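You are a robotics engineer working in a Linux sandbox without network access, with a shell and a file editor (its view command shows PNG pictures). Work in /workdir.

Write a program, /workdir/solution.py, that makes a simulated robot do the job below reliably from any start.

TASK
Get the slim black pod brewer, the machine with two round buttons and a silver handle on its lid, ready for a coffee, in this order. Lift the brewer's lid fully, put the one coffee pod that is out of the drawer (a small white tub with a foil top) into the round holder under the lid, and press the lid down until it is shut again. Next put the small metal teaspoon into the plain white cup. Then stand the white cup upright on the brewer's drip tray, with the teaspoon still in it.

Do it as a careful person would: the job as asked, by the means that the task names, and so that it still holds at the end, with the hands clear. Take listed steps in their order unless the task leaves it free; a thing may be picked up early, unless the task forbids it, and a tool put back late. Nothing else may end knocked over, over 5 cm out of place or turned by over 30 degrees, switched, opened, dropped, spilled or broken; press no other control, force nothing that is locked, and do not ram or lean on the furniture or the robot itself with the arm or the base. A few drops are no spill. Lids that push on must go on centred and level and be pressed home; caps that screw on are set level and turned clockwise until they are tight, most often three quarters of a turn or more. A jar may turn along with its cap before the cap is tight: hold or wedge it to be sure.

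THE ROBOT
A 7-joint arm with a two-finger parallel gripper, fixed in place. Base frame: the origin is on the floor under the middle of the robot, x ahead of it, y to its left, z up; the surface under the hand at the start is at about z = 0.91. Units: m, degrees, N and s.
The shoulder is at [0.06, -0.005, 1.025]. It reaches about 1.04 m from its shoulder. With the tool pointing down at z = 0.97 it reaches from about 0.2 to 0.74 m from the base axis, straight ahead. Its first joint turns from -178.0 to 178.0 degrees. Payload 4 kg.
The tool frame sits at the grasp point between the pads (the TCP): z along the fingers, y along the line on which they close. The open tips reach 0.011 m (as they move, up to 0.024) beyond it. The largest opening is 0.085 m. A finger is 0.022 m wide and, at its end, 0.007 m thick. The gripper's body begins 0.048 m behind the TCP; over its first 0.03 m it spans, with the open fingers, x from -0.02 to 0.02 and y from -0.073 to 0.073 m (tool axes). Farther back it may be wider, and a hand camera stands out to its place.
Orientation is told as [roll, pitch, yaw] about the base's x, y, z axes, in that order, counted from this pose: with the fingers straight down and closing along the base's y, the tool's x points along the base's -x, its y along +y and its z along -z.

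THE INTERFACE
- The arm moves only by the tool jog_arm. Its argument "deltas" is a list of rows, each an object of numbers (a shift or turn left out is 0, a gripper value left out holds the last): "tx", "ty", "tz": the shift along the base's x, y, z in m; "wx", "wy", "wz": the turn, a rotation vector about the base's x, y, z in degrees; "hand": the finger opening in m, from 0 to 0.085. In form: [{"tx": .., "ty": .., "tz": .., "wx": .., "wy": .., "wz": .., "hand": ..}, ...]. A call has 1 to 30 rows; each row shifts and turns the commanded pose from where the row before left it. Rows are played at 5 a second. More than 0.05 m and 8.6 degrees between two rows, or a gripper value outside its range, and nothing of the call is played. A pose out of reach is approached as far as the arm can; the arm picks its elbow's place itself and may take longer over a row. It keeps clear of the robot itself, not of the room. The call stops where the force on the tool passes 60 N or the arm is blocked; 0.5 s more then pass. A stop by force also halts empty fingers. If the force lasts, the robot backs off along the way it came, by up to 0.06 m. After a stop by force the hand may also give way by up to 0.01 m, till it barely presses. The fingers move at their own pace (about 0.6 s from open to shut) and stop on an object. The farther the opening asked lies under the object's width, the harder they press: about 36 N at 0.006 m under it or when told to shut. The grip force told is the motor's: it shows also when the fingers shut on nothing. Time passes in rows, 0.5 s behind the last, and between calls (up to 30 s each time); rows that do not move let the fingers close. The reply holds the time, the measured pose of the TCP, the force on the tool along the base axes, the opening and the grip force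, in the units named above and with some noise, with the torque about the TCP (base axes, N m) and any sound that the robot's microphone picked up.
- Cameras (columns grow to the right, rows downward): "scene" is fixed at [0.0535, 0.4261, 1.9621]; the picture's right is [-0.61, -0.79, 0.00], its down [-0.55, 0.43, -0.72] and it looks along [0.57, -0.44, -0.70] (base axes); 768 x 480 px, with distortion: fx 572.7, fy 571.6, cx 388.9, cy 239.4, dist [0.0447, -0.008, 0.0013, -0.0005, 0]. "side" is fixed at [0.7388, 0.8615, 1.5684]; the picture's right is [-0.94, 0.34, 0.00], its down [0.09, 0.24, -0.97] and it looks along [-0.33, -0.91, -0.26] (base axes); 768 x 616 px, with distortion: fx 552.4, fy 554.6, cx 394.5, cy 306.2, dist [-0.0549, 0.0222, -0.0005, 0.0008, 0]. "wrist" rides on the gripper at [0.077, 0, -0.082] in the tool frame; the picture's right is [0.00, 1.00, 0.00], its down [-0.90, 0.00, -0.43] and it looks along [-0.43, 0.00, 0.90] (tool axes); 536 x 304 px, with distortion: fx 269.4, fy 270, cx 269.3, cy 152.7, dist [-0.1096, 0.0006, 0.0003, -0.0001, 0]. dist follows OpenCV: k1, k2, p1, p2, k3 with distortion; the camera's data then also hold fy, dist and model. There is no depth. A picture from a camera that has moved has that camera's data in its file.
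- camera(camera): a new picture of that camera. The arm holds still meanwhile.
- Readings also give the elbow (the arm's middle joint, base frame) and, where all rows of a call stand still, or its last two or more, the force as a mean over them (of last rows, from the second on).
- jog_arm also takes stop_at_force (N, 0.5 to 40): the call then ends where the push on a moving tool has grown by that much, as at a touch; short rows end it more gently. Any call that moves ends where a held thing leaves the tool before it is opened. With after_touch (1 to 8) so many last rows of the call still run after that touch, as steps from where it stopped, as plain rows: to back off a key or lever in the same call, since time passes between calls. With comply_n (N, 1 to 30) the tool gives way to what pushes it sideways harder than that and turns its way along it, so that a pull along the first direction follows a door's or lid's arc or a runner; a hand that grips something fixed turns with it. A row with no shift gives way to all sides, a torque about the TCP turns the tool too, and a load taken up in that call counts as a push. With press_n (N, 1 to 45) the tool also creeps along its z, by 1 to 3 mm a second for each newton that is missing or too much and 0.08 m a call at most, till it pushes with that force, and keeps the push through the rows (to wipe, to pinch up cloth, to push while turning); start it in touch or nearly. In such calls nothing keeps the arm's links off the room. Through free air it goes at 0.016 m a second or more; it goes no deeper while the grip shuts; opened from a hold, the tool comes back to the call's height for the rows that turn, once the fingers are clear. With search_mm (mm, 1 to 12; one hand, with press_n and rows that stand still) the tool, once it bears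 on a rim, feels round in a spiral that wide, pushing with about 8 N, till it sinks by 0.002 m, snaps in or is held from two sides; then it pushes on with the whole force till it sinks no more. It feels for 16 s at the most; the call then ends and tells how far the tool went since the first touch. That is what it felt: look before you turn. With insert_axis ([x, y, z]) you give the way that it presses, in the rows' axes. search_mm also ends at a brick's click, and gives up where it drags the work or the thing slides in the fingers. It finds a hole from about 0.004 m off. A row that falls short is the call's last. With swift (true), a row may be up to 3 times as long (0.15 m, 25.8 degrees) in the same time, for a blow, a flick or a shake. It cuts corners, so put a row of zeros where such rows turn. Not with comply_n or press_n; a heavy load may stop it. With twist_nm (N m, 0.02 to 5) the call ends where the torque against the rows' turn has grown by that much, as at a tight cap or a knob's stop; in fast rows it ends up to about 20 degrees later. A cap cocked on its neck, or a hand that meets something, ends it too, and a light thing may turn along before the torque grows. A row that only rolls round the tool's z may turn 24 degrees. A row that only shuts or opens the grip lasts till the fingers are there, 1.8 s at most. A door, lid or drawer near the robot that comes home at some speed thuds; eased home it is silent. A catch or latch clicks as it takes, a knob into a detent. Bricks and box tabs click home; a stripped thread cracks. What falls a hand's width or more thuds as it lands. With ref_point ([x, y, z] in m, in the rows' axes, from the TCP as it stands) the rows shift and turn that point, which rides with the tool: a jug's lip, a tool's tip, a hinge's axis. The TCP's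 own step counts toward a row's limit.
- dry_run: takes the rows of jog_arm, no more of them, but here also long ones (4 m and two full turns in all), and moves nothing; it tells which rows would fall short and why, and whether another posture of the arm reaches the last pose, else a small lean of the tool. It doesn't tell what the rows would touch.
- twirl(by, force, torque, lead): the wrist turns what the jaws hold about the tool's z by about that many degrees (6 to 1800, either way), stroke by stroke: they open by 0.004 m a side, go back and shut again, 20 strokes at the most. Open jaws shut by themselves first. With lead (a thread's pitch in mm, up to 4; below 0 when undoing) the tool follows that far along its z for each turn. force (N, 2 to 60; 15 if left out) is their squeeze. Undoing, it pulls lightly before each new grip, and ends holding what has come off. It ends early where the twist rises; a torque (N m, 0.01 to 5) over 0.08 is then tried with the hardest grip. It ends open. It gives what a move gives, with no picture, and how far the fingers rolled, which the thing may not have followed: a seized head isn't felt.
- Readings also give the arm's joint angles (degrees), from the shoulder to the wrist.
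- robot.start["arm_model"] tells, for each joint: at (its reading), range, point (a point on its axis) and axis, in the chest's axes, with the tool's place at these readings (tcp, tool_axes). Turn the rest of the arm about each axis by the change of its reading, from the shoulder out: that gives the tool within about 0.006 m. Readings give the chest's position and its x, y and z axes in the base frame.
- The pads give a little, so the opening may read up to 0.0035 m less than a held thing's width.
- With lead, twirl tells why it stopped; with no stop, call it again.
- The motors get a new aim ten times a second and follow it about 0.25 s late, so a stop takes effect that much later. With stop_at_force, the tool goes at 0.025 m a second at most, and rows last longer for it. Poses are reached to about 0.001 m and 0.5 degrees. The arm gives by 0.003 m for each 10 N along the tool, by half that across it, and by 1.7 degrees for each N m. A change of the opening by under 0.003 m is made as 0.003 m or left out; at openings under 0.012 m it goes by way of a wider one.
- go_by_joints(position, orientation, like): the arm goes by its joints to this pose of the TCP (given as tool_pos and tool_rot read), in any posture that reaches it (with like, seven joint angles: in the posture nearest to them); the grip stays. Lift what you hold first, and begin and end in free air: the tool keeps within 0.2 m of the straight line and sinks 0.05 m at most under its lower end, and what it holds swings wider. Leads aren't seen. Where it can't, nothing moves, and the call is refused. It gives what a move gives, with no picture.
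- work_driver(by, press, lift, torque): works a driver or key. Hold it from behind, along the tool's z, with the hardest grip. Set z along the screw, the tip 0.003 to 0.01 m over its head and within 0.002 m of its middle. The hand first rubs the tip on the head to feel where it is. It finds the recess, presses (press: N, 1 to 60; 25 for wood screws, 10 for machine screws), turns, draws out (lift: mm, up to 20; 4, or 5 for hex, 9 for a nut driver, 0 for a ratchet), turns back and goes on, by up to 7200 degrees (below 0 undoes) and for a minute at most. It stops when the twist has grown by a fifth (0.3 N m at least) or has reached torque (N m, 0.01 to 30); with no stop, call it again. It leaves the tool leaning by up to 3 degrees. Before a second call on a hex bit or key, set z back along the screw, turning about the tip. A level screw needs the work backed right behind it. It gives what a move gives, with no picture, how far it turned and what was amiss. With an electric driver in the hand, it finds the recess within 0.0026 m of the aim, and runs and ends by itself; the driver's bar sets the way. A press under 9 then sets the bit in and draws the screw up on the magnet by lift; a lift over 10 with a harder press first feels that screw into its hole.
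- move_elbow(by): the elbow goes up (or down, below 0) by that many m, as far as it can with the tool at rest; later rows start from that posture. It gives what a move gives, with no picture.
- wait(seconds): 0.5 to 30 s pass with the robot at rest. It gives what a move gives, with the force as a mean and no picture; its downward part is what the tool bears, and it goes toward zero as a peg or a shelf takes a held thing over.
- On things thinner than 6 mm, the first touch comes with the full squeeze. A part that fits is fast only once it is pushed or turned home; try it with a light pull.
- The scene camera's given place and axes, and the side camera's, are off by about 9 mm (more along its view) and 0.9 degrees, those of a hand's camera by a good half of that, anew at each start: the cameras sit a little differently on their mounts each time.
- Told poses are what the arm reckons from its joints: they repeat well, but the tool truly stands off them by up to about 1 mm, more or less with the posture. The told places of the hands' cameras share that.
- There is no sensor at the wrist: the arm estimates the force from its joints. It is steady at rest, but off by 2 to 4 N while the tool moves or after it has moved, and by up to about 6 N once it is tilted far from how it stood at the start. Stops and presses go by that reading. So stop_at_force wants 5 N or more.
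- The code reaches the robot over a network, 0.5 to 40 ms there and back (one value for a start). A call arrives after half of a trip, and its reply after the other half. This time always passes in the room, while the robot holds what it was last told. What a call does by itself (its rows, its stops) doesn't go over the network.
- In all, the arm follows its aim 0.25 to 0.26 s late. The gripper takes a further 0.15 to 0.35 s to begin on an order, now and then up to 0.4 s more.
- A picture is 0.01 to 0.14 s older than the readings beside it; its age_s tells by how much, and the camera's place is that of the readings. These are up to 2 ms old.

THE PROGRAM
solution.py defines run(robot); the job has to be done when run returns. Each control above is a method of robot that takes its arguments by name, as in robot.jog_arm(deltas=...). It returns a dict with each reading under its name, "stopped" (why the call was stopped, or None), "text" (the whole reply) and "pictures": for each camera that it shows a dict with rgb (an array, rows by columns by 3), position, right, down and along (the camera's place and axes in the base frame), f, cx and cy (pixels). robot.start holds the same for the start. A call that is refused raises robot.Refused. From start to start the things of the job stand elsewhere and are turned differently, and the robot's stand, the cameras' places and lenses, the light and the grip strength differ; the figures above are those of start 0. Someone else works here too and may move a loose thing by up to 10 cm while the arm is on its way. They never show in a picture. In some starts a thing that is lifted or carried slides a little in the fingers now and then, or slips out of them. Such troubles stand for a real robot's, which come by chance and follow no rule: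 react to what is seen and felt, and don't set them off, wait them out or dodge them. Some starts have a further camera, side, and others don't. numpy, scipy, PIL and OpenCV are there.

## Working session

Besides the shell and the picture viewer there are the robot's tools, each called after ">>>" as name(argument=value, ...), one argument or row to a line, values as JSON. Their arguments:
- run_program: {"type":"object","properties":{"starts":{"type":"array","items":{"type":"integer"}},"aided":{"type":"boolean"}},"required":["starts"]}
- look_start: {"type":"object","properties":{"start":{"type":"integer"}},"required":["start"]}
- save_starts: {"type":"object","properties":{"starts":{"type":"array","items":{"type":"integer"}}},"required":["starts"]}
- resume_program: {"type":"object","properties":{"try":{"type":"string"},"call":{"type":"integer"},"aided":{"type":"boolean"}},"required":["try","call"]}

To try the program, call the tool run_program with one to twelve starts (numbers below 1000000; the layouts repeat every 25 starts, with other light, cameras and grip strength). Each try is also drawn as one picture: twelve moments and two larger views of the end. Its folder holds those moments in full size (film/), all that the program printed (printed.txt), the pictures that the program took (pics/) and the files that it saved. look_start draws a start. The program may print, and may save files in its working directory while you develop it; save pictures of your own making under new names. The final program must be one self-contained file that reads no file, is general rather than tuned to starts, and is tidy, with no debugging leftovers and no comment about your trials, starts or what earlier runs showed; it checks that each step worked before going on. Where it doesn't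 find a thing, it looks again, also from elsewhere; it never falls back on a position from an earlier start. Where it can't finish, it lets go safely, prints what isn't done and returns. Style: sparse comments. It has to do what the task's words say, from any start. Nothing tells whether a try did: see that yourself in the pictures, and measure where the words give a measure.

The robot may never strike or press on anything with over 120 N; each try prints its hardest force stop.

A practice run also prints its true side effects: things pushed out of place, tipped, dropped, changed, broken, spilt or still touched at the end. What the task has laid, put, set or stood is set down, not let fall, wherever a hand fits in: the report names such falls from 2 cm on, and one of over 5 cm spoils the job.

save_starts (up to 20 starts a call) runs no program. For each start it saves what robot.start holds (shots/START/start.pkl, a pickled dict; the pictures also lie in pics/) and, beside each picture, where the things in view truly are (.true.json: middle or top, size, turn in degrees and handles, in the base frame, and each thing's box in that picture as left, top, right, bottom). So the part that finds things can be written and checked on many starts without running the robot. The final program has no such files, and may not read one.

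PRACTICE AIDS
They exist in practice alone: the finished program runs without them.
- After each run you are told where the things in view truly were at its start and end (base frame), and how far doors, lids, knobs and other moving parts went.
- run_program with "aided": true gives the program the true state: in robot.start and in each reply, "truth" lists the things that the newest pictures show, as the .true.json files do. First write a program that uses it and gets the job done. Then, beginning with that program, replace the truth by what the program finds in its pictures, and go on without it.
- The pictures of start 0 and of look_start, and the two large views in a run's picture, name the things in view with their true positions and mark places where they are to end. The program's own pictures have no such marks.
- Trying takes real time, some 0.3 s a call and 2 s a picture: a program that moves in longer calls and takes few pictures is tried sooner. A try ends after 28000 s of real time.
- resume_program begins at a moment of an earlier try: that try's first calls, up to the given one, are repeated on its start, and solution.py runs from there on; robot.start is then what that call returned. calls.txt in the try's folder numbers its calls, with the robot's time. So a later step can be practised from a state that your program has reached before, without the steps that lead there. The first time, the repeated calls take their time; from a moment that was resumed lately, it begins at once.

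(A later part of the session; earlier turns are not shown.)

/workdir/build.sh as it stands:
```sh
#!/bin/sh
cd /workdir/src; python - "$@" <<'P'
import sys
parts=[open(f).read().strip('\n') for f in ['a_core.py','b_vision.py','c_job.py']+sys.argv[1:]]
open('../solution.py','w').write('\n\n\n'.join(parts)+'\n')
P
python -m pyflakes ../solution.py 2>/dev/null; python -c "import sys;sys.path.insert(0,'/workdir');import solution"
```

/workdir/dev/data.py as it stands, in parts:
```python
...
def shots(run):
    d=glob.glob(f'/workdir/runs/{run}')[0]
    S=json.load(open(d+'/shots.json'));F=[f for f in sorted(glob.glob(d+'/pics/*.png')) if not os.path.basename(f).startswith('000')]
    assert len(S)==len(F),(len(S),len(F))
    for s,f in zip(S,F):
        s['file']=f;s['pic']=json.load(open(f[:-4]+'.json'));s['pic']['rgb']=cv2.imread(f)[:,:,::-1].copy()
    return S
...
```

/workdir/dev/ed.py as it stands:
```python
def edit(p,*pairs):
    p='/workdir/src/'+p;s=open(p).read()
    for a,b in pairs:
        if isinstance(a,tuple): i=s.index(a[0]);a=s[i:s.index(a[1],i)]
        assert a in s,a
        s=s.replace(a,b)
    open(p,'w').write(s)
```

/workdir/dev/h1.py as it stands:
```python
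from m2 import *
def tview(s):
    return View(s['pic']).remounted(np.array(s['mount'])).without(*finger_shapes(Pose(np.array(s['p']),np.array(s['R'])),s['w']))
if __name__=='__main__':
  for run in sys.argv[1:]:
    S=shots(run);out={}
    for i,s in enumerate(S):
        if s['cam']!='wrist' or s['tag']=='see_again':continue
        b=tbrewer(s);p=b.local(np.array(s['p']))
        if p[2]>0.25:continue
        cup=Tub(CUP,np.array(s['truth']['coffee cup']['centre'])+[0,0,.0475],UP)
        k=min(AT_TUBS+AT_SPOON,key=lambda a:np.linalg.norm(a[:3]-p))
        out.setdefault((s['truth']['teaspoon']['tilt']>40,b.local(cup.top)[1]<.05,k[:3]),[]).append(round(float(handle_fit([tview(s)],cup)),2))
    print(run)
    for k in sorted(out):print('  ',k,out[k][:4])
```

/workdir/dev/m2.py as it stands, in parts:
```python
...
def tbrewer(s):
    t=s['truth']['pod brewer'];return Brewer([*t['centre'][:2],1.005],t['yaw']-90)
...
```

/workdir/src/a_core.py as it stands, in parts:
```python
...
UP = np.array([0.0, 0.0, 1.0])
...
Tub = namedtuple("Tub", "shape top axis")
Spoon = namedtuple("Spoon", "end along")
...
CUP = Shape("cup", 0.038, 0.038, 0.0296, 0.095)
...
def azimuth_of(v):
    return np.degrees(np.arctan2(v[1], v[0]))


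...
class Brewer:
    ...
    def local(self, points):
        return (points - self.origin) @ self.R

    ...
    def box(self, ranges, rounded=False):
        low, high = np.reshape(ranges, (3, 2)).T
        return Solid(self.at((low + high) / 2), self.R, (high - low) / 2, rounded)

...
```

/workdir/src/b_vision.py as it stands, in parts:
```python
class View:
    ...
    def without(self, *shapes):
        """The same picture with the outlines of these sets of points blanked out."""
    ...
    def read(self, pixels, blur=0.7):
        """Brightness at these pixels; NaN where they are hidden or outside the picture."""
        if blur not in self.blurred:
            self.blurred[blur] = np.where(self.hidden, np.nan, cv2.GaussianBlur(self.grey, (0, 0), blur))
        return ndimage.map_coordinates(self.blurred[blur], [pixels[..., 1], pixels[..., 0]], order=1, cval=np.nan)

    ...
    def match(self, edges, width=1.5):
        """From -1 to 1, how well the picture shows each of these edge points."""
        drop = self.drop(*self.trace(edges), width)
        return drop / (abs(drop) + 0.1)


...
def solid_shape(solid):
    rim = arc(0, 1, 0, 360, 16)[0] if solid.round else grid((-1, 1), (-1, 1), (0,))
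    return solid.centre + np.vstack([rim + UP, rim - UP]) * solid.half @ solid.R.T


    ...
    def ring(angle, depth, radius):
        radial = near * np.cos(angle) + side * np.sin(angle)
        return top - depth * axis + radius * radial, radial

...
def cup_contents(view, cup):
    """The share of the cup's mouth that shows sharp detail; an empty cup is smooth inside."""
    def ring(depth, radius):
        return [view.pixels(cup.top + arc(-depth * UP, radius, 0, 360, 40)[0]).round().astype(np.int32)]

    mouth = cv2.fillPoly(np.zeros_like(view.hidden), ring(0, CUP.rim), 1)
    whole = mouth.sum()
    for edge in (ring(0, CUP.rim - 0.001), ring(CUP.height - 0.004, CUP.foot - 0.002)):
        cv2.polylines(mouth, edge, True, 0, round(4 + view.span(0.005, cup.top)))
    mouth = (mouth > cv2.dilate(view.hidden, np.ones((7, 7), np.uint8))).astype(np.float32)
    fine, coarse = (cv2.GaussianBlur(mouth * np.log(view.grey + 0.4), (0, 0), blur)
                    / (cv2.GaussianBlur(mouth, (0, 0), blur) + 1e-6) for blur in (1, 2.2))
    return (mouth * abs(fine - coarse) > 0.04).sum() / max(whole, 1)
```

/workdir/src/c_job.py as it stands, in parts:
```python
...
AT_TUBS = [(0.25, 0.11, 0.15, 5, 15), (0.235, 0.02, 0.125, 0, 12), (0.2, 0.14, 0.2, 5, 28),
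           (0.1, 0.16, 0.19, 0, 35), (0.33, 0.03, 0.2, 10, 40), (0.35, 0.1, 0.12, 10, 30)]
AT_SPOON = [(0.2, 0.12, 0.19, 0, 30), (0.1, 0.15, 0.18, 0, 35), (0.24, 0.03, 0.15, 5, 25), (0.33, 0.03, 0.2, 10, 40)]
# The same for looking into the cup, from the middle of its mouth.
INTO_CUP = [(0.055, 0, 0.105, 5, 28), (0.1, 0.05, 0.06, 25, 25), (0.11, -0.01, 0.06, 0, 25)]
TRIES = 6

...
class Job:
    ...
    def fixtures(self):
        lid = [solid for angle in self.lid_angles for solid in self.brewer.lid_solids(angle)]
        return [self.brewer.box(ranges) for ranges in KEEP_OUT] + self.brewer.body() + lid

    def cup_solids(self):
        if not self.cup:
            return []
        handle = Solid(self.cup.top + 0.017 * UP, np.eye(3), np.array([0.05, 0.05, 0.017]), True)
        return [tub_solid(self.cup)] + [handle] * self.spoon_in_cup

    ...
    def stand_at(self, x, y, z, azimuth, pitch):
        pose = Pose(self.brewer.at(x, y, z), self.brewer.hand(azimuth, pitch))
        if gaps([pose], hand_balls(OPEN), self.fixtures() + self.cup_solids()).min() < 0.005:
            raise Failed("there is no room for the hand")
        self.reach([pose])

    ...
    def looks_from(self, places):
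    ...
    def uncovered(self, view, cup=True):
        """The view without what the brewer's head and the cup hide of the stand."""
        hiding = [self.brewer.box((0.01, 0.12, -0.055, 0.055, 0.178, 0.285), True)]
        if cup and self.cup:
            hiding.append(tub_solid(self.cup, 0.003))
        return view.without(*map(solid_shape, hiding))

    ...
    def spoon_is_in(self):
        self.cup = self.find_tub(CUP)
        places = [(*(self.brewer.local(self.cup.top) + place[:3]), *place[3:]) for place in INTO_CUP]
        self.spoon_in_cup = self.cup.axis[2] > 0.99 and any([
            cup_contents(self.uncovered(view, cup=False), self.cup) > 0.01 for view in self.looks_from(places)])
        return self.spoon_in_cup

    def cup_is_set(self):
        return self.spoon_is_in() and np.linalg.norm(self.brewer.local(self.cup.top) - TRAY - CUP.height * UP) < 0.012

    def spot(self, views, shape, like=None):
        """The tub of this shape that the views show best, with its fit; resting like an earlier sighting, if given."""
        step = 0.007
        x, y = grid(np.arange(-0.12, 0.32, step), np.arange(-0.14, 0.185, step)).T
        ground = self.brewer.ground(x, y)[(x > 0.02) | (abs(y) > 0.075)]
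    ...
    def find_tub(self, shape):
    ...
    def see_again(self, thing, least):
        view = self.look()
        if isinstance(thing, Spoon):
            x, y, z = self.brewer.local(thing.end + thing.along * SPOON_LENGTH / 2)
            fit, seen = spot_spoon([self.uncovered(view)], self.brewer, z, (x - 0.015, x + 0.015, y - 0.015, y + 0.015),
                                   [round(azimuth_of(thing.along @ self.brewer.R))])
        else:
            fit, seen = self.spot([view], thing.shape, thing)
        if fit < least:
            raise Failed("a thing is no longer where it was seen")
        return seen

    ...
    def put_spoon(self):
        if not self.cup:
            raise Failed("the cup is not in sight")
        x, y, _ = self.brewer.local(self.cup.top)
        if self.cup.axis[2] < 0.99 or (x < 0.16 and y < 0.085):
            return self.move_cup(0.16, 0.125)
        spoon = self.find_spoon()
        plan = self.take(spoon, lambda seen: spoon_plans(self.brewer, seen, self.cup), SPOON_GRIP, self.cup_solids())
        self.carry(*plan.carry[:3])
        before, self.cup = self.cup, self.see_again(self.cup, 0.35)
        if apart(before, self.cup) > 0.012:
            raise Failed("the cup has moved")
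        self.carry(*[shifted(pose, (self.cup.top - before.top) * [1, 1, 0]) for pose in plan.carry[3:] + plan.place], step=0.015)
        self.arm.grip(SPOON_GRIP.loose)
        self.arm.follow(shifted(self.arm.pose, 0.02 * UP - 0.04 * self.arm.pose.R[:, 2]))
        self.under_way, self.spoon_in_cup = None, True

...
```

View /workdir/v/m.png

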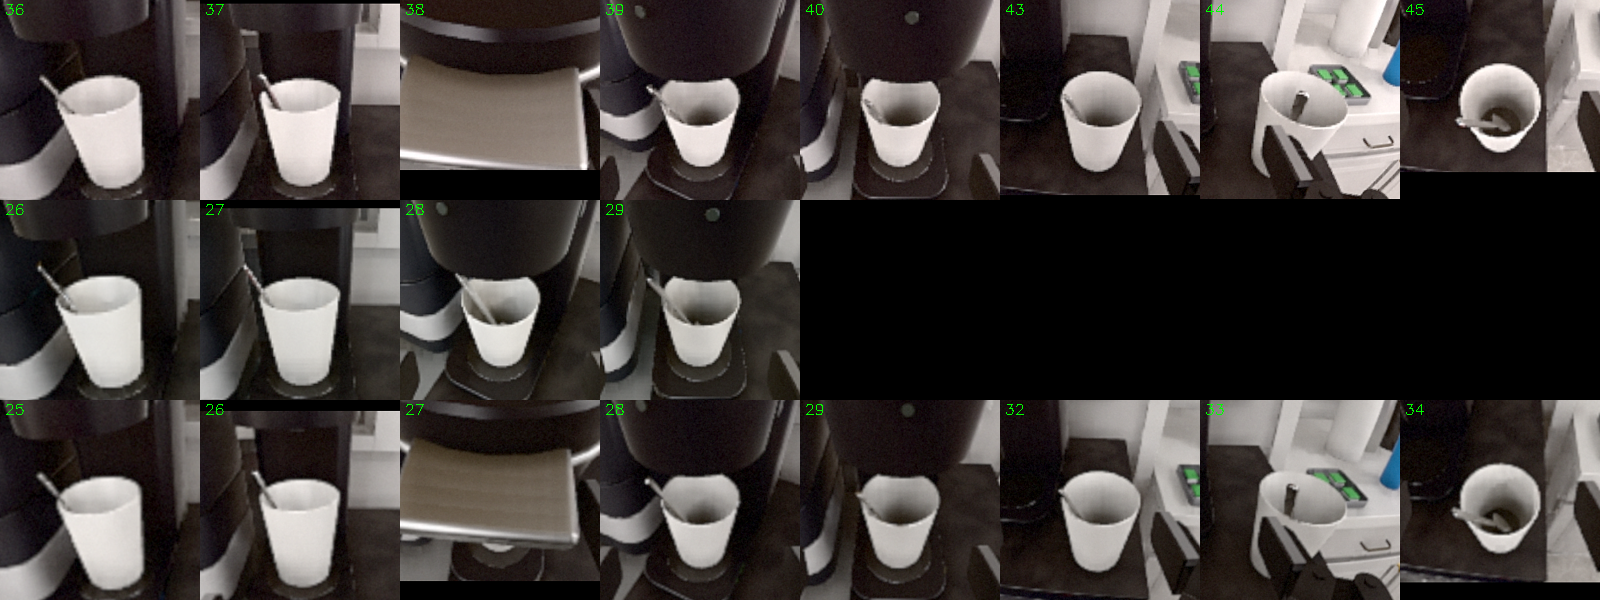

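```bash
cd /workdir/dev && cat > h5.py <<'E'
from h2 import *
for run in sys.argv[1:]:
    S=shots(run);out={}
    for i,s in enumerate(S):
        if s['cam']!='wrist' or s['tag']=='see_again':continue
        b=tbrewer(s);p=b.local(np.array(s['p']))
        if p[2]>0.25:continue
        cup=Tub(CUP,np.array(s['truth']['coffee cup']['centre'])+[0,0,.0475],UP)
        k=min([a[:3] for a in AT_TUBS+AT_SPOON]+[tuple(np.round(b.local(cup.top)+a[:3],2)) for a in INTO_CUP],key=lambda a:np.linalg.norm(a-p))
        v=tview(s).without(solid_shape(b.box((0.01, 0.12, -0.055, 0.055, 0.178, 0.285), True)))
        out.setdefault((s['truth']['teaspoon']['tilt']>40,bool(b.local(cup.top)[1]<.05),tuple(map(float,k))),[]).append(round(float(1000*cup_contents(v,cup)),1))
    print(run)
    for k in sorted(out):
        if k[1] or not k[0]:print('  ',k,out[k][:4])
E
python h5.py 014_start1 014_start2 014_start3; grep -B12 "has moved" ../runs/014_start1/log.txt | grep spot_spoon
```

```text
014_start1
   (False, False, (0.1, 0.15, 0.18)) [11.9, 43.0]
   (False, False, (0.2, 0.12, 0.19)) [1.1, 2.8]
   (False, False, (0.2, 0.14, 0.2)) [0.5]
   (False, False, (0.235, 0.02, 0.125)) [0.0, 0.0]
   (False, False, (0.24, 0.19, 0.16)) [0.0]
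   (False, False, (0.25, 0.11, 0.15)) [0.0, 0.0]
   (False, False, (0.25, 0.13, 0.16)) [0.0]
   (True, True, (0.12, -0.0, 0.22)) [0.0]
   (True, True, (0.16, 0.05, 0.17)) [1.0, 12.5]
   (True, True, (0.17, -0.01, 0.17)) [7.6, 13.2]
   (True, True, (0.235, 0.02, 0.125)) [38.7, 56.9]
   (True, True, (0.25, 0.11, 0.15)) [0.0, 4.4]
014_start2
   (False, False, (0.1, 0.15, 0.18)) [31.3]
   (False, False, (0.2, 0.12, 0.19)) [1.5]
   (False, False, (0.235, 0.02, 0.125)) [0.0]
   (False, False, (0.25, 0.11, 0.15)) [0.0]
   (True, True, (0.16, 0.05, 0.17)) [52.5]
   (True, True, (0.17, -0.01, 0.17)) [11.3]
   (True, True, (0.235, 0.02, 0.125)) [2.6]
   (True, True, (0.25, 0.11, 0.15)) [11.5]
014_start3
   (False, False, (0.1, 0.15, 0.18)) [17.8]
   (False, False, (0.2, 0.12, 0.19)) [0.9]
   (False, False, (0.235, 0.02, 0.125)) [0.0]
   (False, False, (0.25, 0.11, 0.15)) [0.0]
   (True, True, (0.12, 0.0, 0.22)) [0.0]
   (True, True, (0.16, 0.05, 0.17)) [5.9, 2.5, 2.9]
   (True, True, (0.17, -0.01, 0.17)) [1.0, 3.1, 6.4]
   (True, True, (0.235, 0.02, 0.125)) [8.1, 22.5, 18.0]
   (True, True, (0.25, 0.11, 0.15)) [2.1, 2.7, 5.4]
  = spot_spoon 0.92 spoon([0.019 0.139 0.002] 0)
  = spot_spoon 0.931 spoon([0.019 0.14  0.002] 0)
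  = spot_spoon 0.875 spoon([0.017 0.131 0.002] 2)
```

```bash
cd /workdir/dev && python - <<'E'
from ed import edit
edit('b_vision.py',("    whole = mouth.sum()\n",""),("/ max(whole, 1)","/ max(cv2.contourArea(*ring(0, CUP.rim)), 1)"))
edit('c_job.py',(("# The same for looking into the cup","TRIES = 6"),"""AT_TRAY = [(0.235, 0.02, 0.125, 0, 12), (0.175, -0.01, 0.165, 0, 25), (0.17, 0.05, 0.165, 25, 25), (0.2, 0.1, 0.12, 35, 15)]
# The same for looking down into the cup, from the middle of its mouth.
INTO_CUP = [(0.055, 0, 0.105, 5, 28), (0.06, 0.02, 0.115, 15, 33), (0.07, -0.02, 0.12, -5, 25)]
"""),
("self.fixtures() + self.cup_solids()).min() < 0.005","self.fixtures() + self.cup_solids()).min() < 0.012"),
(("        self.cup = self.find_tub(CUP)","    def cup_is_set"),'''        self.cup = self.find_tub(CUP)
        places, least = [(*(self.brewer.local(self.cup.top) + place[:3]), *place[3:]) for place in INTO_CUP], 0.016
        if self.cup_is_hemmed_in():
            places, least = AT_TRAY, 0.002
        self.spoon_in_cup = self.cup.axis[2] > 0.99 and any(
            cup_contents(self.uncovered(view, cup=False), self.cup) > least for view in self.looks_from(places))
        return self.spoon_in_cup

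    def cup_is_hemmed_in(self):
        x, y, _ = self.brewer.local(self.cup.top)
        return x < 0.16 and y < 0.085

'''),
("""        x, y, _ = self.brewer.local(self.cup.top)
        if self.cup.axis[2] < 0.99 or (x < 0.16 and y < 0.085):""","""        if self.cup.axis[2] < 0.99 or self.cup_is_hemmed_in():"""),
("""                                   [round(azimuth_of(thing.along @ self.brewer.R))])
""","""                                   [round(azimuth_of(thing.along @ self.brewer.R))])
            # From close by the spoon's ends are hard to make out.
            lengthwise = (thing.end - seen.end) @ seen.along
            if abs(lengthwise) < 0.012:
                seen = Spoon(seen.end + lengthwise * seen.along, seen.along)
"""))
E
cd .. && ./build.sh d_log.py; cat > dev/summ.py <<'E'
import sys,glob,re
for d in sorted(glob.glob(f'/workdir/runs/{sys.argv[1]}_*'),key=lambda x:int(x.split('start')[1])):
    L=open(d+'/log.txt').read().split('\n');out=[];last={}
    for l in L:
        m=re.match(r'\s+\* (.*?) ([\[\(\-\d].*)',l)
        if m:last[m[1]]=m[2]
        if re.match(r'(find_brewer|lift_lid|load_pod|shut_lid|put_spoon|set_cup|tap_pod)',l):out.append(l.split()[0].split('_')[0])
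        if '!!' in l:out.append('<'+l.strip()[3:].replace('Failed','')[:60]+'>')
        if 'cup_contents' in l:out.append(l.split()[-1])
    t=[l for l in L if ' jog ' in l or ' go_ ' in l][-1].split()[2]
    print(d.split('/')[-1],t,' '.join(out));print('      ',{k[-5:]:v for k,v in last.items() if k!='pod brewer'})
E
```

```text
(no output)
```

>>> run_program(
  starts=[0,4,5,6,9,12,18,19,20],
  aided=true,
)

```text
start 0: the program ran to its end; ended at 170 s after 104 calls; force stops 0; side effects: none; picture: runs/015_start0/film.png
truly, at the start (base frame, m): brewer lid middle [0.642, 0.171, 1.272], turned to 0.0 degrees (shut 0.0, open 80.0); dark roast pod middle [0.615, 0.198, 1.043], turned 135.0 degrees; teaspoon middle [0.573, 0.049, 1.007], turned 135.0 degrees; coffee cup middle [0.481, 0.141, 1.053], turned 135.0 degrees; brewer's drip tray top [0.631, 0.182, 1.022], turned 135.0 degrees; dishwasher tablet middle [0.468, -0.154, 0.922], turned 135.0 degrees; dishwasher tablet middle [0.511, -0.197, 0.922], turned 135.0 degrees; dishwasher tablet middle [0.437, -0.185, 0.922], turned 135.0 degrees; tablet tray middle [0.474, -0.191, 0.922], turned 135.0 degrees; dishwasher tablet middle [0.479, -0.228, 0.922], turned 135.0 degrees; pod stand middle [0.606, 0.118, 0.962], turned -135.0 degrees; pod brewer middle [0.679, 0.134, 1.131], turned -135.0 degrees; blue tumbler middle [0.339, -0.339, 0.992], turned 135.0 degrees; brewer tank middle [0.734, 0.079, 1.25], turned -135.0 degrees; pod drawer middle [0.564, 0.161, 0.939], slid to 0.0 (shut 0.0, open 0.25); large cup button middle [0.614, 0.168, 1.286], slid to -0.0 (shut 0.0, open 0.002)
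truly, at the end (base frame, m): brewer lid middle [0.642, 0.171, 1.272], turned to -0.0 degrees (shut 0.0, open 80.0); dark roast pod middle [0.632, 0.18, 1.229], turned 154.0 degrees; teaspoon middle [0.641, 0.197, 1.088], turned 162.0 degrees; coffee cup middle [0.633, 0.179, 1.069], turned 135.0 degrees; brewer's drip tray top [0.631, 0.182, 1.022], turned 135.0 degrees; small cup button middle [0.645, 0.199, 1.286], slid to -0.0 (shut 0.0, open 0.002); large cup button middle [0.614, 0.168, 1.286], slid to -0.0 (shut 0.0, open 0.002); pod brewer middle [0.679, 0.134, 1.131], turned -135.0 degrees; ice button middle [0.773, 0.337, 1.18], slid to -0.0 (shut 0.0, open 0.002); pod drawer middle [0.564, 0.161, 0.939], slid to 0.0 (shut 0.0, open 0.25); pod stand middle [0.606, 0.118, 0.962], turned -135.0 degrees; brewer tank middle [0.734, 0.079, 1.25], turned -135.0 degrees; sealed water jug middle [0.684, 0.49, 1.047], turned -135.0 degrees; ice maker lid middle [0.846, 0.264, 1.241], turned to -0.0 degrees (shut 0.0, open 85.0); white cloth middle [0.502, 0.423, 0.921], its own corners [[0.477, 0.528, 0.921], [0.477, 0.527, 0.923], [0.586, 0.363, 0.923], [0.589, 0.364, 0.921]], 58% lying open; ice maker middle [0.849, 0.262, 1.072], turned -135.0 degrees
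truly, parts that move: brewer lid turns from 0 (shut) to 80 (open) degrees: 0 at the start, 0 to 80 on the way, -0 at the end; pod drawer slides from 0 (shut) to 250 (open) mm: 0 at the start, 0 to 0 on the way, 0 at the end; large cup button slides from 0 (shut) to 2 (open) mm: -0 at the start, -0 to -0 on the way, -0 at the end; small cup button slides from 0 (shut) to 2 (open) mm: -0 at the start, -0 to -0 on the way, -0 at the end; ice button slides from 0 (shut) to 2 (open) mm: -0 at the start, -0 to -0 on the way, -0 at the end; ice maker lid turns from 0 (shut) to 85 (open) degrees: -0 at the start, -0 to -0 on the way, -0 at the end
load pod: the arm fell short
The brewer is ready.

start 4: the program ran to its end; ended at 204 s after 126 calls; force stops 0; side effects: none; picture: runs/015_start4/film.png
truly, at the start (base frame, m): brewer lid middle [0.571, 0.1, 1.272], turned to 0.0 degrees (shut 0.0, open 80.0); dark roast pod middle [0.544, 0.127, 1.043], turned 135.0 degrees; teaspoon middle [0.502, -0.021, 1.007], turned 135.0 degrees; coffee cup middle [0.41, 0.071, 1.053], turned 135.0 degrees; brewer's drip tray top [0.56, 0.112, 1.022], turned 135.0 degrees; pod brewer middle [0.608, 0.064, 1.131], turned -135.0 degrees; dishwasher tablet middle [0.397, -0.225, 0.922], turned 135.0 degrees; pod stand middle [0.536, 0.048, 0.962], turned -135.0 degrees; dishwasher tablet middle [0.44, -0.267, 0.922], turned 135.0 degrees; tablet tray middle [0.403, -0.262, 0.922], turned 135.0 degrees; brewer tank middle [0.663, 0.008, 1.25], turned -135.0 degrees; dishwasher tablet middle [0.366, -0.256, 0.922], turned 135.0 degrees; dishwasher tablet middle [0.409, -0.298, 0.922], turned 135.0 degrees; large cup button middle [0.543, 0.098, 1.286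], slid to -0.0 (shut 0.0, open 0.002); pod drawer middle [0.493, 0.09, 0.939], slid to 0.0 (shut 0.0, open 0.25); coffee pod box middle [0.727, -0.122, 1.332], turned -135.0 degrees
truly, at the end (base frame, m): brewer lid middle [0.571, 0.101, 1.272], turned to -0.0 degrees (shut 0.0, open 80.0); dark roast pod middle [0.563, 0.109, 1.229], turned 144.0 degrees; teaspoon middle [0.566, 0.128, 1.087], turned 175.0 degrees; coffee cup middle [0.563, 0.11, 1.069], turned 150.0 degrees; brewer's drip tray top [0.56, 0.112, 1.022], turned 135.0 degrees; large cup button middle [0.543, 0.098, 1.286], slid to -0.0 (shut 0.0, open 0.002); small cup button middle [0.574, 0.129, 1.286], slid to -0.0 (shut 0.0, open 0.002); pod brewer middle [0.608, 0.064, 1.131], turned -135.0 degrees; pod stand middle [0.536, 0.048, 0.962], turned -135.0 degrees; pod drawer middle [0.493, 0.09, 0.939], slid to 0.0 (shut 0.0, open 0.25); brewer tank middle [0.663, 0.009, 1.25], turned -135.0 degrees; ice button middle [0.702, 0.267, 1.18], slid to -0.0 (shut 0.0, open 0.002); white cloth middle [0.431, 0.353, 0.921], its own corners [[0.406, 0.457, 0.921], [0.406, 0.456, 0.923], [0.516, 0.292, 0.923], [0.518, 0.293, 0.921]], 58% lying open; ice maker lid middle [0.776, 0.193, 1.241], turned to -0.0 degrees (shut 0.0, open 85.0); sealed water jug middle [0.613, 0.419, 1.047], turned -135.0 degrees; ice maker middle [0.778, 0.191, 1.072], turned -135.0 degrees
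truly, parts that move: brewer lid turns from 0 (shut) to 80 (open) degrees: 0 at the start, 0 to 80 on the way, -0 at the end; large cup button slides from 0 (shut) to 2 (open) mm: -0 at the start, -0 to -0 on the way, -0 at the end; pod drawer slides from 0 (shut) to 250 (open) mm: 0 at the start, 0 to 0 on the way, 0 at the end; small cup button slides from 0 (shut) to 2 (open) mm: -0 at the start, -0 to -0 on the way, -0 at the end; ice button slides from 0 (shut) to 2 (open) mm: -0 at the start, -0 to -0 on the way, -0 at the end; ice maker lid turns from 0 (shut) to 85 (open) degrees: -0 at the start, -0 to -0 on the way, -0 at the end
The brewer is ready.

start 5: the program ran to its end; ended at 196 s after 119 calls; force stops 0; side effects: none; picture: runs/015_start5/film.png
truly, at the start (base frame, m): brewer lid middle [0.483, 0.425, 1.272], turned to 0.0 degrees (shut 0.0, open 80.0); dark roast pod middle [0.445, 0.425, 1.043], turned -180.0 degrees; teaspoon middle [0.52, 0.29, 1.007], turned -180.0 degrees; coffee cup middle [0.39, 0.29, 1.053], turned 180.0 degrees; brewer's drip tray top [0.467, 0.425, 1.022], turned 180.0 degrees; dishwasher tablet middle [0.59, 0.072, 0.922], turned -180.0 degrees; dishwasher tablet middle [0.59, 0.028, 0.922], turned -180.0 degrees; tablet tray middle [0.62, 0.05, 0.922], turned -180.0 degrees; dishwasher tablet middle [0.65, 0.072, 0.922], turned -180.0 degrees; dishwasher tablet middle [0.65, 0.028, 0.922], turned -180.0 degrees; blue tumbler middle [0.629, -0.15, 0.992], turned 180.0 degrees; pod stand middle [0.495, 0.363, 0.962], turned -90.0 degrees; pod drawer middle [0.435, 0.362, 0.939], slid to 0.0 (shut 0.0, open 0.25); pod brewer middle [0.535, 0.425, 1.131], turned -90.0 degrees; large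 cup button middle [0.465, 0.403, 1.286], slid to -0.0 (shut 0.0, open 0.002); brewer tank middle [0.613, 0.425, 1.25], turned -90.0 degrees
truly, at the end (base frame, m): brewer lid middle [0.483, 0.425, 1.272], turned to -0.0 degrees (shut 0.0, open 80.0); dark roast pod middle [0.47, 0.425, 1.229], turned -174.0 degrees; teaspoon middle [0.467, 0.444, 1.089], turned -165.0 degrees; coffee cup middle [0.47, 0.424, 1.069], turned -165.0 degrees; brewer's drip tray top [0.467, 0.425, 1.022], turned -180.0 degrees; small cup button middle [0.465, 0.447, 1.286], slid to -0.0 (shut 0.0, open 0.002); large cup button middle [0.465, 0.403, 1.286], slid to -0.0 (shut 0.0, open 0.002); pod brewer middle [0.535, 0.425, 1.131], turned -90.0 degrees; ice button middle [0.458, 0.635, 1.18], slid to -0.0 (shut 0.0, open 0.002); pod drawer middle [0.435, 0.362, 0.939], slid to 0.0 (shut 0.0, open 0.25); pod stand middle [0.495, 0.362, 0.962], turned -90.0 degrees; brewer tank middle [0.613, 0.425, 1.25], turned -90.0 degrees; sealed water jug middle [0.287, 0.68, 1.047], turned -90.0 degrees; ice maker lid middle [0.562, 0.635, 1.241], turned to -0.0 degrees (shut 0.0, open 85.0); ice maker middle [0.565, 0.635, 1.072], turned -90.0 degrees; ice maker reservoir middle [0.61, 0.68, 1.154], turned -90.0 degrees
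truly, parts that move: brewer lid turns from 0 (shut) to 80 (open) degrees: 0 at the start, 0 to 80 on the way, -0 at the end; pod drawer slides from 0 (shut) to 250 (open) mm: 0 at the start, 0 to 0 on the way, 0 at the end; large cup button slides from 0 (shut) to 2 (open) mm: -0 at the start, -0 to -0 on the way, -0 at the end; small cup button slides from 0 (shut) to 2 (open) mm: -0 at the start, -0 to -0 on the way, -0 at the end; ice button slides from 0 (shut) to 2 (open) mm: -0 at the start, -0 to -0 on the way, -0 at the end; ice maker lid turns from 0 (shut) to 85 (open) degrees: -0 at the start, -0 to -0 on the way, -0 at the end
The brewer is ready.

start 6: the program ran to its end; ended at 158 s after 97 calls; force stops 0; side effects: none; picture: runs/015_start6/film.png
truly, at the start (base frame, m): brewer lid middle [0.642, 0.171, 1.272], turned to 0.0 degrees (shut 0.0, open 80.0); dark roast pod middle [0.615, 0.198, 1.043], turned 135.0 degrees; teaspoon middle [0.573, 0.049, 1.007], turned 135.0 degrees; coffee cup middle [0.481, 0.141, 1.053], turned 135.0 degrees; brewer's drip tray top [0.631, 0.182, 1.022], turned 135.0 degrees; dishwasher tablet middle [0.468, -0.154, 0.922], turned 135.0 degrees; dishwasher tablet middle [0.511, -0.197, 0.922], turned 135.0 degrees; dishwasher tablet middle [0.437, -0.185, 0.922], turned 135.0 degrees; tablet tray middle [0.474, -0.191, 0.922], turned 135.0 degrees; dishwasher tablet middle [0.479, -0.228, 0.922], turned 135.0 degrees; pod stand middle [0.606, 0.118, 0.962], turned -135.0 degrees; pod brewer middle [0.679, 0.134, 1.131], turned -135.0 degrees; blue tumbler middle [0.339, -0.339, 0.992], turned 135.0 degrees; brewer tank middle [0.734, 0.079, 1.25], turned -135.0 degrees; pod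 drawer middle [0.564, 0.161, 0.939], slid to 0.0 (shut 0.0, open 0.25); large cup button middle [0.614, 0.168, 1.286], slid to -0.0 (shut 0.0, open 0.002)
truly, at the end (base frame, m): brewer lid middle [0.642, 0.171, 1.272], turned to -0.0 degrees (shut 0.0, open 80.0); dark roast pod middle [0.632, 0.181, 1.229], turned 141.0 degrees; brewer top [0.633, 0.18, 1.207], turned -135.0 degrees; teaspoon middle [0.63, 0.197, 1.088], turned -170.0 degrees; coffee cup middle [0.636, 0.179, 1.069], turned 140.0 degrees; brewer's drip tray top [0.631, 0.182, 1.022], turned 135.0 degrees; large cup button middle [0.614, 0.168, 1.286], slid to -0.0 (shut 0.0, open 0.002); small cup button middle [0.645, 0.199, 1.286], slid to -0.0 (shut 0.0, open 0.002); pod drawer middle [0.564, 0.161, 0.939], slid to 0.0 (shut 0.0, open 0.25); white cloth middle [0.502, 0.423, 0.921], its own corners [[0.477, 0.528, 0.921], [0.477, 0.527, 0.923], [0.586, 0.363, 0.923], [0.589, 0.364, 0.921]], 58% lying open; pod stand middle [0.606, 0.118, 0.962], turned -135.0 degrees; pod brewer middle [0.679, 0.134, 1.131], turned -135.0 degrees; ice button middle [0.773, 0.337, 1.18], slid to -0.0 (shut 0.0, open 0.002); sealed water jug middle [0.684, 0.49, 1.047], turned -135.0 degrees; brewer tank middle [0.734, 0.079, 1.25], turned -135.0 degrees; ice maker middle [0.849, 0.262, 1.072], turned -135.0 degrees
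truly, parts that move: brewer lid turns from 0 (shut) to 80 (open) degrees: 0 at the start, 0 to 80 on the way, -0 at the end; pod drawer slides from 0 (shut) to 250 (open) mm: 0 at the start, 0 to 0 on the way, 0 at the end; large cup button slides from 0 (shut) to 2 (open) mm: -0 at the start, -0 to -0 on the way, -0 at the end; small cup button slides from 0 (shut) to 2 (open) mm: -0 at the start, -0 to -0 on the way, -0 at the end; ice button slides from 0 (shut) to 2 (open) mm: -0 at the start, -0 to -0 on the way, -0 at the end; ice maker lid turns from 0 (shut) to 85 (open) degrees: -0 at the start, -0 to -0 on the way, -0 at the end
The brewer is ready.

start 9: the program ran to its end; ended at 170 s after 105 calls; force stops 0; side effects: none; picture: runs/015_start9/film.png
truly, at the start (base frame, m): brewer lid middle [0.642, 0.171, 1.272], turned to 0.0 degrees (shut 0.0, open 80.0); dark roast pod middle [0.615, 0.198, 1.043], turned 135.0 degrees; teaspoon middle [0.573, 0.049, 1.007], turned 135.0 degrees; coffee cup middle [0.481, 0.141, 1.053], turned 135.0 degrees; brewer's drip tray top [0.631, 0.182, 1.022], turned 135.0 degrees; dishwasher tablet middle [0.468, -0.154, 0.922], turned 135.0 degrees; dishwasher tablet middle [0.511, -0.197, 0.922], turned 135.0 degrees; dishwasher tablet middle [0.437, -0.185, 0.922], turned 135.0 degrees; tablet tray middle [0.474, -0.191, 0.922], turned 135.0 degrees; dishwasher tablet middle [0.479, -0.228, 0.922], turned 135.0 degrees; pod stand middle [0.606, 0.118, 0.962], turned -135.0 degrees; pod brewer middle [0.679, 0.134, 1.131], turned -135.0 degrees; blue tumbler middle [0.339, -0.339, 0.992], turned 135.0 degrees; brewer tank middle [0.734, 0.079, 1.25], turned -135.0 degrees; pod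 drawer middle [0.564, 0.161, 0.939], slid to 0.0 (shut 0.0, open 0.25); large cup button middle [0.614, 0.168, 1.286], slid to -0.0 (shut 0.0, open 0.002)
truly, at the end (base frame, m): brewer lid middle [0.643, 0.172, 1.272], turned to -0.0 degrees (shut 0.0, open 80.0); dark roast pod middle [0.633, 0.181, 1.229], turned 143.0 degrees; teaspoon middle [0.643, 0.197, 1.088], turned 163.0 degrees; coffee cup middle [0.634, 0.179, 1.069], turned 135.0 degrees; brewer's drip tray top [0.631, 0.183, 1.022], turned 135.0 degrees; small cup button middle [0.646, 0.2, 1.286], slid to -0.0 (shut 0.0, open 0.002); large cup button middle [0.614, 0.169, 1.286], slid to -0.0 (shut 0.0, open 0.002); pod brewer middle [0.679, 0.135, 1.131], turned -135.0 degrees; ice button middle [0.773, 0.337, 1.18], slid to -0.0 (shut 0.0, open 0.002); pod drawer middle [0.564, 0.161, 0.939], slid to 0.0 (shut 0.0, open 0.25); pod stand middle [0.606, 0.118, 0.962], turned -135.0 degrees; brewer tank middle [0.734, 0.079, 1.25], turned -135.0 degrees; sealed water jug middle [0.684, 0.49, 1.047], turned -135.0 degrees; ice maker lid middle [0.846, 0.264, 1.241], turned to -0.0 degrees (shut 0.0, open 85.0); white cloth middle [0.502, 0.423, 0.921], its own corners [[0.477, 0.528, 0.921], [0.477, 0.527, 0.923], [0.586, 0.363, 0.923], [0.589, 0.364, 0.921]], 58% lying open; ice maker middle [0.849, 0.262, 1.072], turned -135.0 degrees
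truly, parts that move: brewer lid turns from 0 (shut) to 80 (open) degrees: 0 at the start, 0 to 80 on the way, -0 at the end; pod drawer slides from 0 (shut) to 250 (open) mm: 0 at the start, 0 to 0 on the way, 0 at the end; large cup button slides from 0 (shut) to 2 (open) mm: -0 at the start, -0 to -0 on the way, -0 at the end; small cup button slides from 0 (shut) to 2 (open) mm: -0 at the start, -0 to -0 on the way, -0 at the end; ice button slides from 0 (shut) to 2 (open) mm: -0 at the start, -0 to -0 on the way, -0 at the end; ice maker lid turns from 0 (shut) to 85 (open) degrees: -0 at the start, -0 to -0 on the way, -0 at the end; dishwasher start button slides from 0 (shut) to 2 (open) mm: -0 at the start, -0 to -0 on the way, -0 at the end
The brewer is ready.

start 12: the program ran to its end; ended at 260 s after 172 calls; force stops 0; side effects: none; picture: runs/015_start12/film.png
truly, at the start (base frame, m): brewer lid middle [0.642, 0.171, 1.272], turned to 0.0 degrees (shut 0.0, open 80.0); dark roast pod middle [0.615, 0.198, 1.043], turned 135.0 degrees; teaspoon middle [0.573, 0.049, 1.007], turned 135.0 degrees; coffee cup middle [0.481, 0.141, 1.053], turned 135.0 degrees; brewer's drip tray top [0.631, 0.182, 1.022], turned 135.0 degrees; dishwasher tablet middle [0.468, -0.154, 0.922], turned 135.0 degrees; dishwasher tablet middle [0.511, -0.197, 0.922], turned 135.0 degrees; dishwasher tablet middle [0.437, -0.185, 0.922], turned 135.0 degrees; tablet tray middle [0.474, -0.191, 0.922], turned 135.0 degrees; dishwasher tablet middle [0.479, -0.228, 0.922], turned 135.0 degrees; pod stand middle [0.606, 0.118, 0.962], turned -135.0 degrees; pod brewer middle [0.679, 0.134, 1.131], turned -135.0 degrees; blue tumbler middle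 [0.339, -0.339, 0.992], turned 135.0 degrees; brewer tank middle [0.734, 0.079, 1.25], turned -135.0 degrees; pod drawer middle [0.564, 0.161, 0.939], slid to 0.0 (shut 0.0, open 0.25); large cup button middle [0.614, 0.168, 1.286], slid to -0.0 (shut 0.0, open 0.002)
truly, at the end (base frame, m): brewer lid middle [0.643, 0.172, 1.272], turned to -0.0 degrees (shut 0.0, open 80.0); dark roast pod middle [0.633, 0.181, 1.229], turned 141.0 degrees; teaspoon middle [0.414, 0.37, 0.923], turned -45.0 degrees; coffee cup middle [0.537, 0.117, 1.053], turned 135.0 degrees; brewer's drip tray top [0.632, 0.183, 1.022], turned 135.0 degrees; large cup button middle [0.615, 0.169, 1.286], slid to -0.0 (shut 0.0, open 0.002); small cup button middle [0.646, 0.2, 1.286], slid to -0.0 (shut 0.0, open 0.002); pod brewer middle [0.679, 0.135, 1.131], turned -135.0 degrees; brewer tank middle [0.734, 0.08, 1.25], turned -135.0 degrees; pod stand middle [0.606, 0.118, 0.962], turned -135.0 degrees; pod drawer middle [0.564, 0.161, 0.939], slid to 0.0 (shut 0.0, open 0.25); ice button middle [0.773, 0.337, 1.18], slid to -0.0 (shut 0.0, open 0.002); ice maker lid middle [0.846, 0.264, 1.241], turned to -0.0 degrees (shut 0.0, open 85.0); coffee pod box middle [0.798, -0.051, 1.332], turned -135.0 degrees; sealed water jug middle [0.684, 0.49, 1.047], turned -135.0 degrees; ice maker middle [0.849, 0.262, 1.072], turned -135.0 degrees
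truly, parts that move: brewer lid turns from 0 (shut) to 80 (open) degrees: 0 at the start, 0 to 80 on the way, -0 at the end; pod drawer slides from 0 (shut) to 250 (open) mm: 0 at the start, 0 to 0 on the way, 0 at the end; large cup button slides from 0 (shut) to 2 (open) mm: -0 at the start, -0 to -0 on the way, -0 at the end; small cup button slides from 0 (shut) to 2 (open) mm: -0 at the start, -0 to -0 on the way, -0 at the end; ice button slides from 0 (shut) to 2 (open) mm: -0 at the start, -0 to -0 on the way, -0 at the end; ice maker lid turns from 0 (shut) to 85 (open) degrees: -0 at the start, -0 to -0 on the way, -0 at the end
put spoon: the cup is not in sight
put spoon: stopped in row 11: the held thing left the tool; the commanded pose is now the measured one
put spoon: the teaspoon is not in sight
put spoon: the teaspoon is not in sight
put spoon: the teaspoon is not in sight
put spoon: the teaspoon is not in sight
Not done: put the teaspoon into the cup, stand the cup on the drip tray

start 18: the program ran to its end; ended at 166 s after 103 calls; force stops 0; side effects: none; picture: runs/015_start18/film.png
truly, at the start (base frame, m): brewer lid middle [0.642, 0.171, 1.272], turned to 0.0 degrees (shut 0.0, open 80.0); dark roast pod middle [0.615, 0.198, 1.043], turned 135.0 degrees; teaspoon middle [0.573, 0.049, 1.007], turned 135.0 degrees; coffee cup middle [0.481, 0.141, 1.053], turned 135.0 degrees; brewer's drip tray top [0.631, 0.182, 1.022], turned 135.0 degrees; dishwasher tablet middle [0.468, -0.154, 0.922], turned 135.0 degrees; dishwasher tablet middle [0.511, -0.197, 0.922], turned 135.0 degrees; dishwasher tablet middle [0.437, -0.185, 0.922], turned 135.0 degrees; tablet tray middle [0.474, -0.191, 0.922], turned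 135.0 degrees; dishwasher tablet middle [0.479, -0.228, 0.922], turned 135.0 degrees; pod stand middle [0.606, 0.118, 0.962], turned -135.0 degrees; pod brewer middle [0.679, 0.134, 1.131], turned -135.0 degrees; blue tumbler middle [0.339, -0.339, 0.992], turned 135.0 degrees; brewer tank middle [0.734, 0.079, 1.25], turned -135.0 degrees; pod drawer middle [0.564, 0.161, 0.939], slid to 0.0 (shut 0.0, open 0.25); large cup button middle [0.614, 0.168, 1.286], slid to -0.0 (shut 0.0, open 0.002)
truly, at the end (base frame, m): brewer lid middle [0.642, 0.171, 1.272], turned to -0.0 degrees (shut 0.0, open 80.0); dark roast pod middle [0.632, 0.181, 1.229], turned 150.0 degrees; teaspoon middle [0.639, 0.198, 1.088], turned 163.0 degrees; coffee cup middle [0.634, 0.18, 1.069], turned 136.0 degrees; brewer's drip tray top [0.631, 0.182, 1.022], turned 135.0 degrees; small cup button middle [0.645, 0.199, 1.286], slid to -0.0 (shut 0.0, open 0.002); large cup button middle [0.614, 0.168, 1.286], slid to -0.0 (shut 0.0, open 0.002); pod brewer middle [0.679, 0.134, 1.131], turned -135.0 degrees; ice button middle [0.773, 0.337, 1.18], slid to -0.0 (shut 0.0, open 0.002); pod drawer middle [0.564, 0.161, 0.939], slid to 0.0 (shut 0.0, open 0.25); pod stand middle [0.606, 0.118, 0.962], turned -135.0 degrees; brewer tank middle [0.734, 0.079, 1.25], turned -135.0 degrees; sealed water jug middle [0.684, 0.49, 1.047], turned -135.0 degrees; ice maker lid middle [0.846, 0.264, 1.241], turned to -0.0 degrees (shut 0.0, open 85.0); white cloth middle [0.502, 0.423, 0.921], its own corners [[0.477, 0.528, 0.921], [0.477, 0.527, 0.923], [0.586, 0.363, 0.923], [0.589, 0.364, 0.921]], 58% lying open; ice maker middle [0.849, 0.262, 1.072], turned -135.0 degrees
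truly, parts that move: brewer lid turns from 0 (shut) to 80 (open) degrees: 0 at the start, 0 to 80 on the way, -0 at the end; pod drawer slides from 0 (shut) to 250 (open) mm: 0 at the start, 0 to 0 on the way, 0 at the end; large cup button slides from 0 (shut) to 2 (open) mm: -0 at the start, -0 to -0 on the way, -0 at the end; small cup button slides from 0 (shut) to 2 (open) mm: -0 at the start, -0 to -0 on the way, -0 at the end; ice button slides from 0 (shut) to 2 (open) mm: -0 at the start, -0 to -0 on the way, -0 at the end; ice maker lid turns from 0 (shut) to 85 (open) degrees: -0 at the start, -0 to -0 on the way, -0 at the end
The brewer is ready.

start 19: the program ran to its end; ended at 209 s after 124 calls; force stops 0; side effects: none; picture: runs/015_start19/film.png
truly, at the start (base frame, m): brewer lid middle [0.571, 0.1, 1.272], turned to 0.0 degrees (shut 0.0, open 80.0); dark roast pod middle [0.544, 0.127, 1.043], turned 135.0 degrees; teaspoon middle [0.502, -0.021, 1.007], turned 135.0 degrees; coffee cup middle [0.41, 0.071, 1.053], turned 135.0 degrees; brewer's drip tray top [0.56, 0.112, 1.022], turned 135.0 degrees; pod brewer middle [0.608, 0.064, 1.131], turned -135.0 degrees; dishwasher tablet middle [0.397, -0.225, 0.922], turned 135.0 degrees; pod stand middle [0.536, 0.048, 0.962], turned -135.0 degrees; dishwasher tablet middle [0.44, -0.267, 0.922], turned 135.0 degrees; tablet tray middle [0.403, -0.262, 0.922], turned 135.0 degrees; brewer tank middle [0.663, 0.008, 1.25], turned -135.0 degrees; dishwasher tablet middle [0.366, -0.256, 0.922], turned 135.0 degrees; dishwasher tablet middle [0.409, -0.298, 0.922], turned 135.0 degrees; large cup button middle [0.543, 0.098, 1.286], slid to -0.0 (shut 0.0,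 open 0.002); pod drawer middle [0.493, 0.09, 0.939], slid to 0.0 (shut 0.0, open 0.25); coffee pod box middle [0.727, -0.122, 1.332], turned -135.0 degrees
truly, at the end (base frame, m): brewer lid middle [0.571, 0.1, 1.272], turned to -0.0 degrees (shut 0.0, open 80.0); dark roast pod middle [0.562, 0.11, 1.229], turned 145.0 degrees; brewer top [0.562, 0.109, 1.207], turned -135.0 degrees; teaspoon middle [0.567, 0.127, 1.088], turned 179.0 degrees; coffee cup middle [0.564, 0.108, 1.069], turned 150.0 degrees; brewer's drip tray top [0.56, 0.111, 1.022], turned 135.0 degrees; large cup button middle [0.543, 0.097, 1.286], slid to -0.0 (shut 0.0, open 0.002); small cup button middle [0.574, 0.128, 1.286], slid to -0.0 (shut 0.0, open 0.002); pod drawer middle [0.493, 0.09, 0.939], slid to 0.0 (shut 0.0, open 0.25); white cloth middle [0.431, 0.353, 0.921], its own corners [[0.406, 0.457, 0.921], [0.406, 0.456, 0.923], [0.516, 0.292, 0.923], [0.518, 0.293, 0.921]], 58% lying open; pod stand middle [0.536, 0.048, 0.962], turned -135.0 degrees; pod brewer middle [0.608, 0.063, 1.131], turned -135.0 degrees; ice button middle [0.702, 0.267, 1.18], slid to -0.0 (shut 0.0, open 0.002); sealed water jug middle [0.613, 0.419, 1.047], turned -135.0 degrees; brewer tank middle [0.663, 0.008, 1.25], turned -135.0 degrees; ice maker middle [0.778, 0.191, 1.072], turned -135.0 degrees
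truly, parts that move: brewer lid turns from 0 (shut) to 80 (open) degrees: 0 at the start, 0 to 80 on the way, -0 at the end; large cup button slides from 0 (shut) to 2 (open) mm: -0 at the start, -0 to -0 on the way, -0 at the end; pod drawer slides from 0 (shut) to 250 (open) mm: 0 at the start, 0 to 0 on the way, 0 at the end; small cup button slides from 0 (shut) to 2 (open) mm: -0 at the start, -0 to -0 on the way, -0 at the end; ice button slides from 0 (shut) to 2 (open) mm: -0 at the start, -0 to -0 on the way, -0 at the end; ice maker lid turns from 0 (shut) to 85 (open) degrees: -0 at the start, -0 to -0 on the way, -0 at the end
The brewer is ready.

start 20: the program ran to its end; ended at 199 s after 121 calls; force stops 0; side effects: none; picture: runs/015_start20/film.png
truly, at the start (base frame, m): brewer lid middle [0.483, 0.425, 1.272], turned to 0.0 degrees (shut 0.0, open 80.0); dark roast pod middle [0.445, 0.425, 1.043], turned -180.0 degrees; teaspoon middle [0.52, 0.29, 1.007], turned -180.0 degrees; coffee cup middle [0.39, 0.29, 1.053], turned 180.0 degrees; brewer's drip tray top [0.467, 0.425, 1.022], turned 180.0 degrees; dishwasher tablet middle [0.59, 0.072, 0.922], turned -180.0 degrees; dishwasher tablet middle [0.59, 0.028, 0.922], turned -180.0 degrees; tablet tray middle [0.62, 0.05, 0.922], turned -180.0 degrees; dishwasher tablet middle [0.65, 0.072, 0.922], turned -180.0 degrees; dishwasher tablet middle [0.65, 0.028, 0.922], turned -180.0 degrees; blue tumbler middle [0.629, -0.15, 0.992], turned 180.0 degrees; pod stand middle [0.495, 0.363, 0.962], turned -90.0 degrees; pod drawer middle [0.435, 0.362, 0.939], slid to 0.0 (shut 0.0, open 0.25); pod brewer middle [0.535, 0.425, 1.131], turned -90.0 degrees;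 large cup button middle [0.465, 0.403, 1.286], slid to -0.0 (shut 0.0, open 0.002); brewer tank middle [0.613, 0.425, 1.25], turned -90.0 degrees
truly, at the end (base frame, m): brewer lid middle [0.483, 0.426, 1.272], turned to -0.0 degrees (shut 0.0, open 80.0); dark roast pod middle [0.469, 0.426, 1.229], turned -175.0 degrees; teaspoon middle [0.467, 0.445, 1.088], turned -164.0 degrees; coffee cup middle [0.472, 0.427, 1.069], turned -164.0 degrees; brewer's drip tray top [0.467, 0.426, 1.022], turned 180.0 degrees; large cup button middle [0.465, 0.404, 1.286], slid to -0.0 (shut 0.0, open 0.002); small cup button middle [0.465, 0.448, 1.286], slid to -0.0 (shut 0.0, open 0.002); pod brewer middle [0.535, 0.426, 1.131], turned -90.0 degrees; pod stand middle [0.495, 0.363, 0.962], turned -90.0 degrees; pod drawer middle [0.435, 0.362, 0.939], slid to 0.0 (shut 0.0, open 0.25); brewer tank middle [0.613, 0.425, 1.25], turned -90.0 degrees; ice button middle [0.458, 0.635, 1.18], slid to -0.0 (shut 0.0, open 0.002); white cloth middle [0.205, 0.504, 0.921], its own corners [[0.114, 0.56, 0.921], [0.115, 0.559, 0.923], [0.308, 0.522, 0.923], [0.309, 0.523, 0.921]], 58% lying open; ice maker lid middle [0.562, 0.635, 1.241], turned to -0.0 degrees (shut 0.0, open 85.0); sealed water jug middle [0.287, 0.68, 1.047], turned -90.0 degrees; ice maker middle [0.565, 0.635, 1.072], turned -90.0 degrees
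truly, parts that move: brewer lid turns from 0 (shut) to 80 (open) degrees: 0 at the start, 0 to 80 on the way, -0 at the end; pod drawer slides from 0 (shut) to 250 (open) mm: 0 at the start, 0 to 0 on the way, 0 at the end; large cup button slides from 0 (shut) to 2 (open) mm: -0 at the start, -0 to -0 on the way, -0 at the end; small cup button slides from 0 (shut) to 2 (open) mm: -0 at the start, -0 to -0 on the way, -0 at the end; ice button slides from 0 (shut) to 2 (open) mm: -0 at the start, -0 to -0 on the way, -0 at the end; ice maker lid turns from 0 (shut) to 85 (open) degrees: -0 at the start, -0 to -0 on the way, -0 at the end
The brewer is ready.
```

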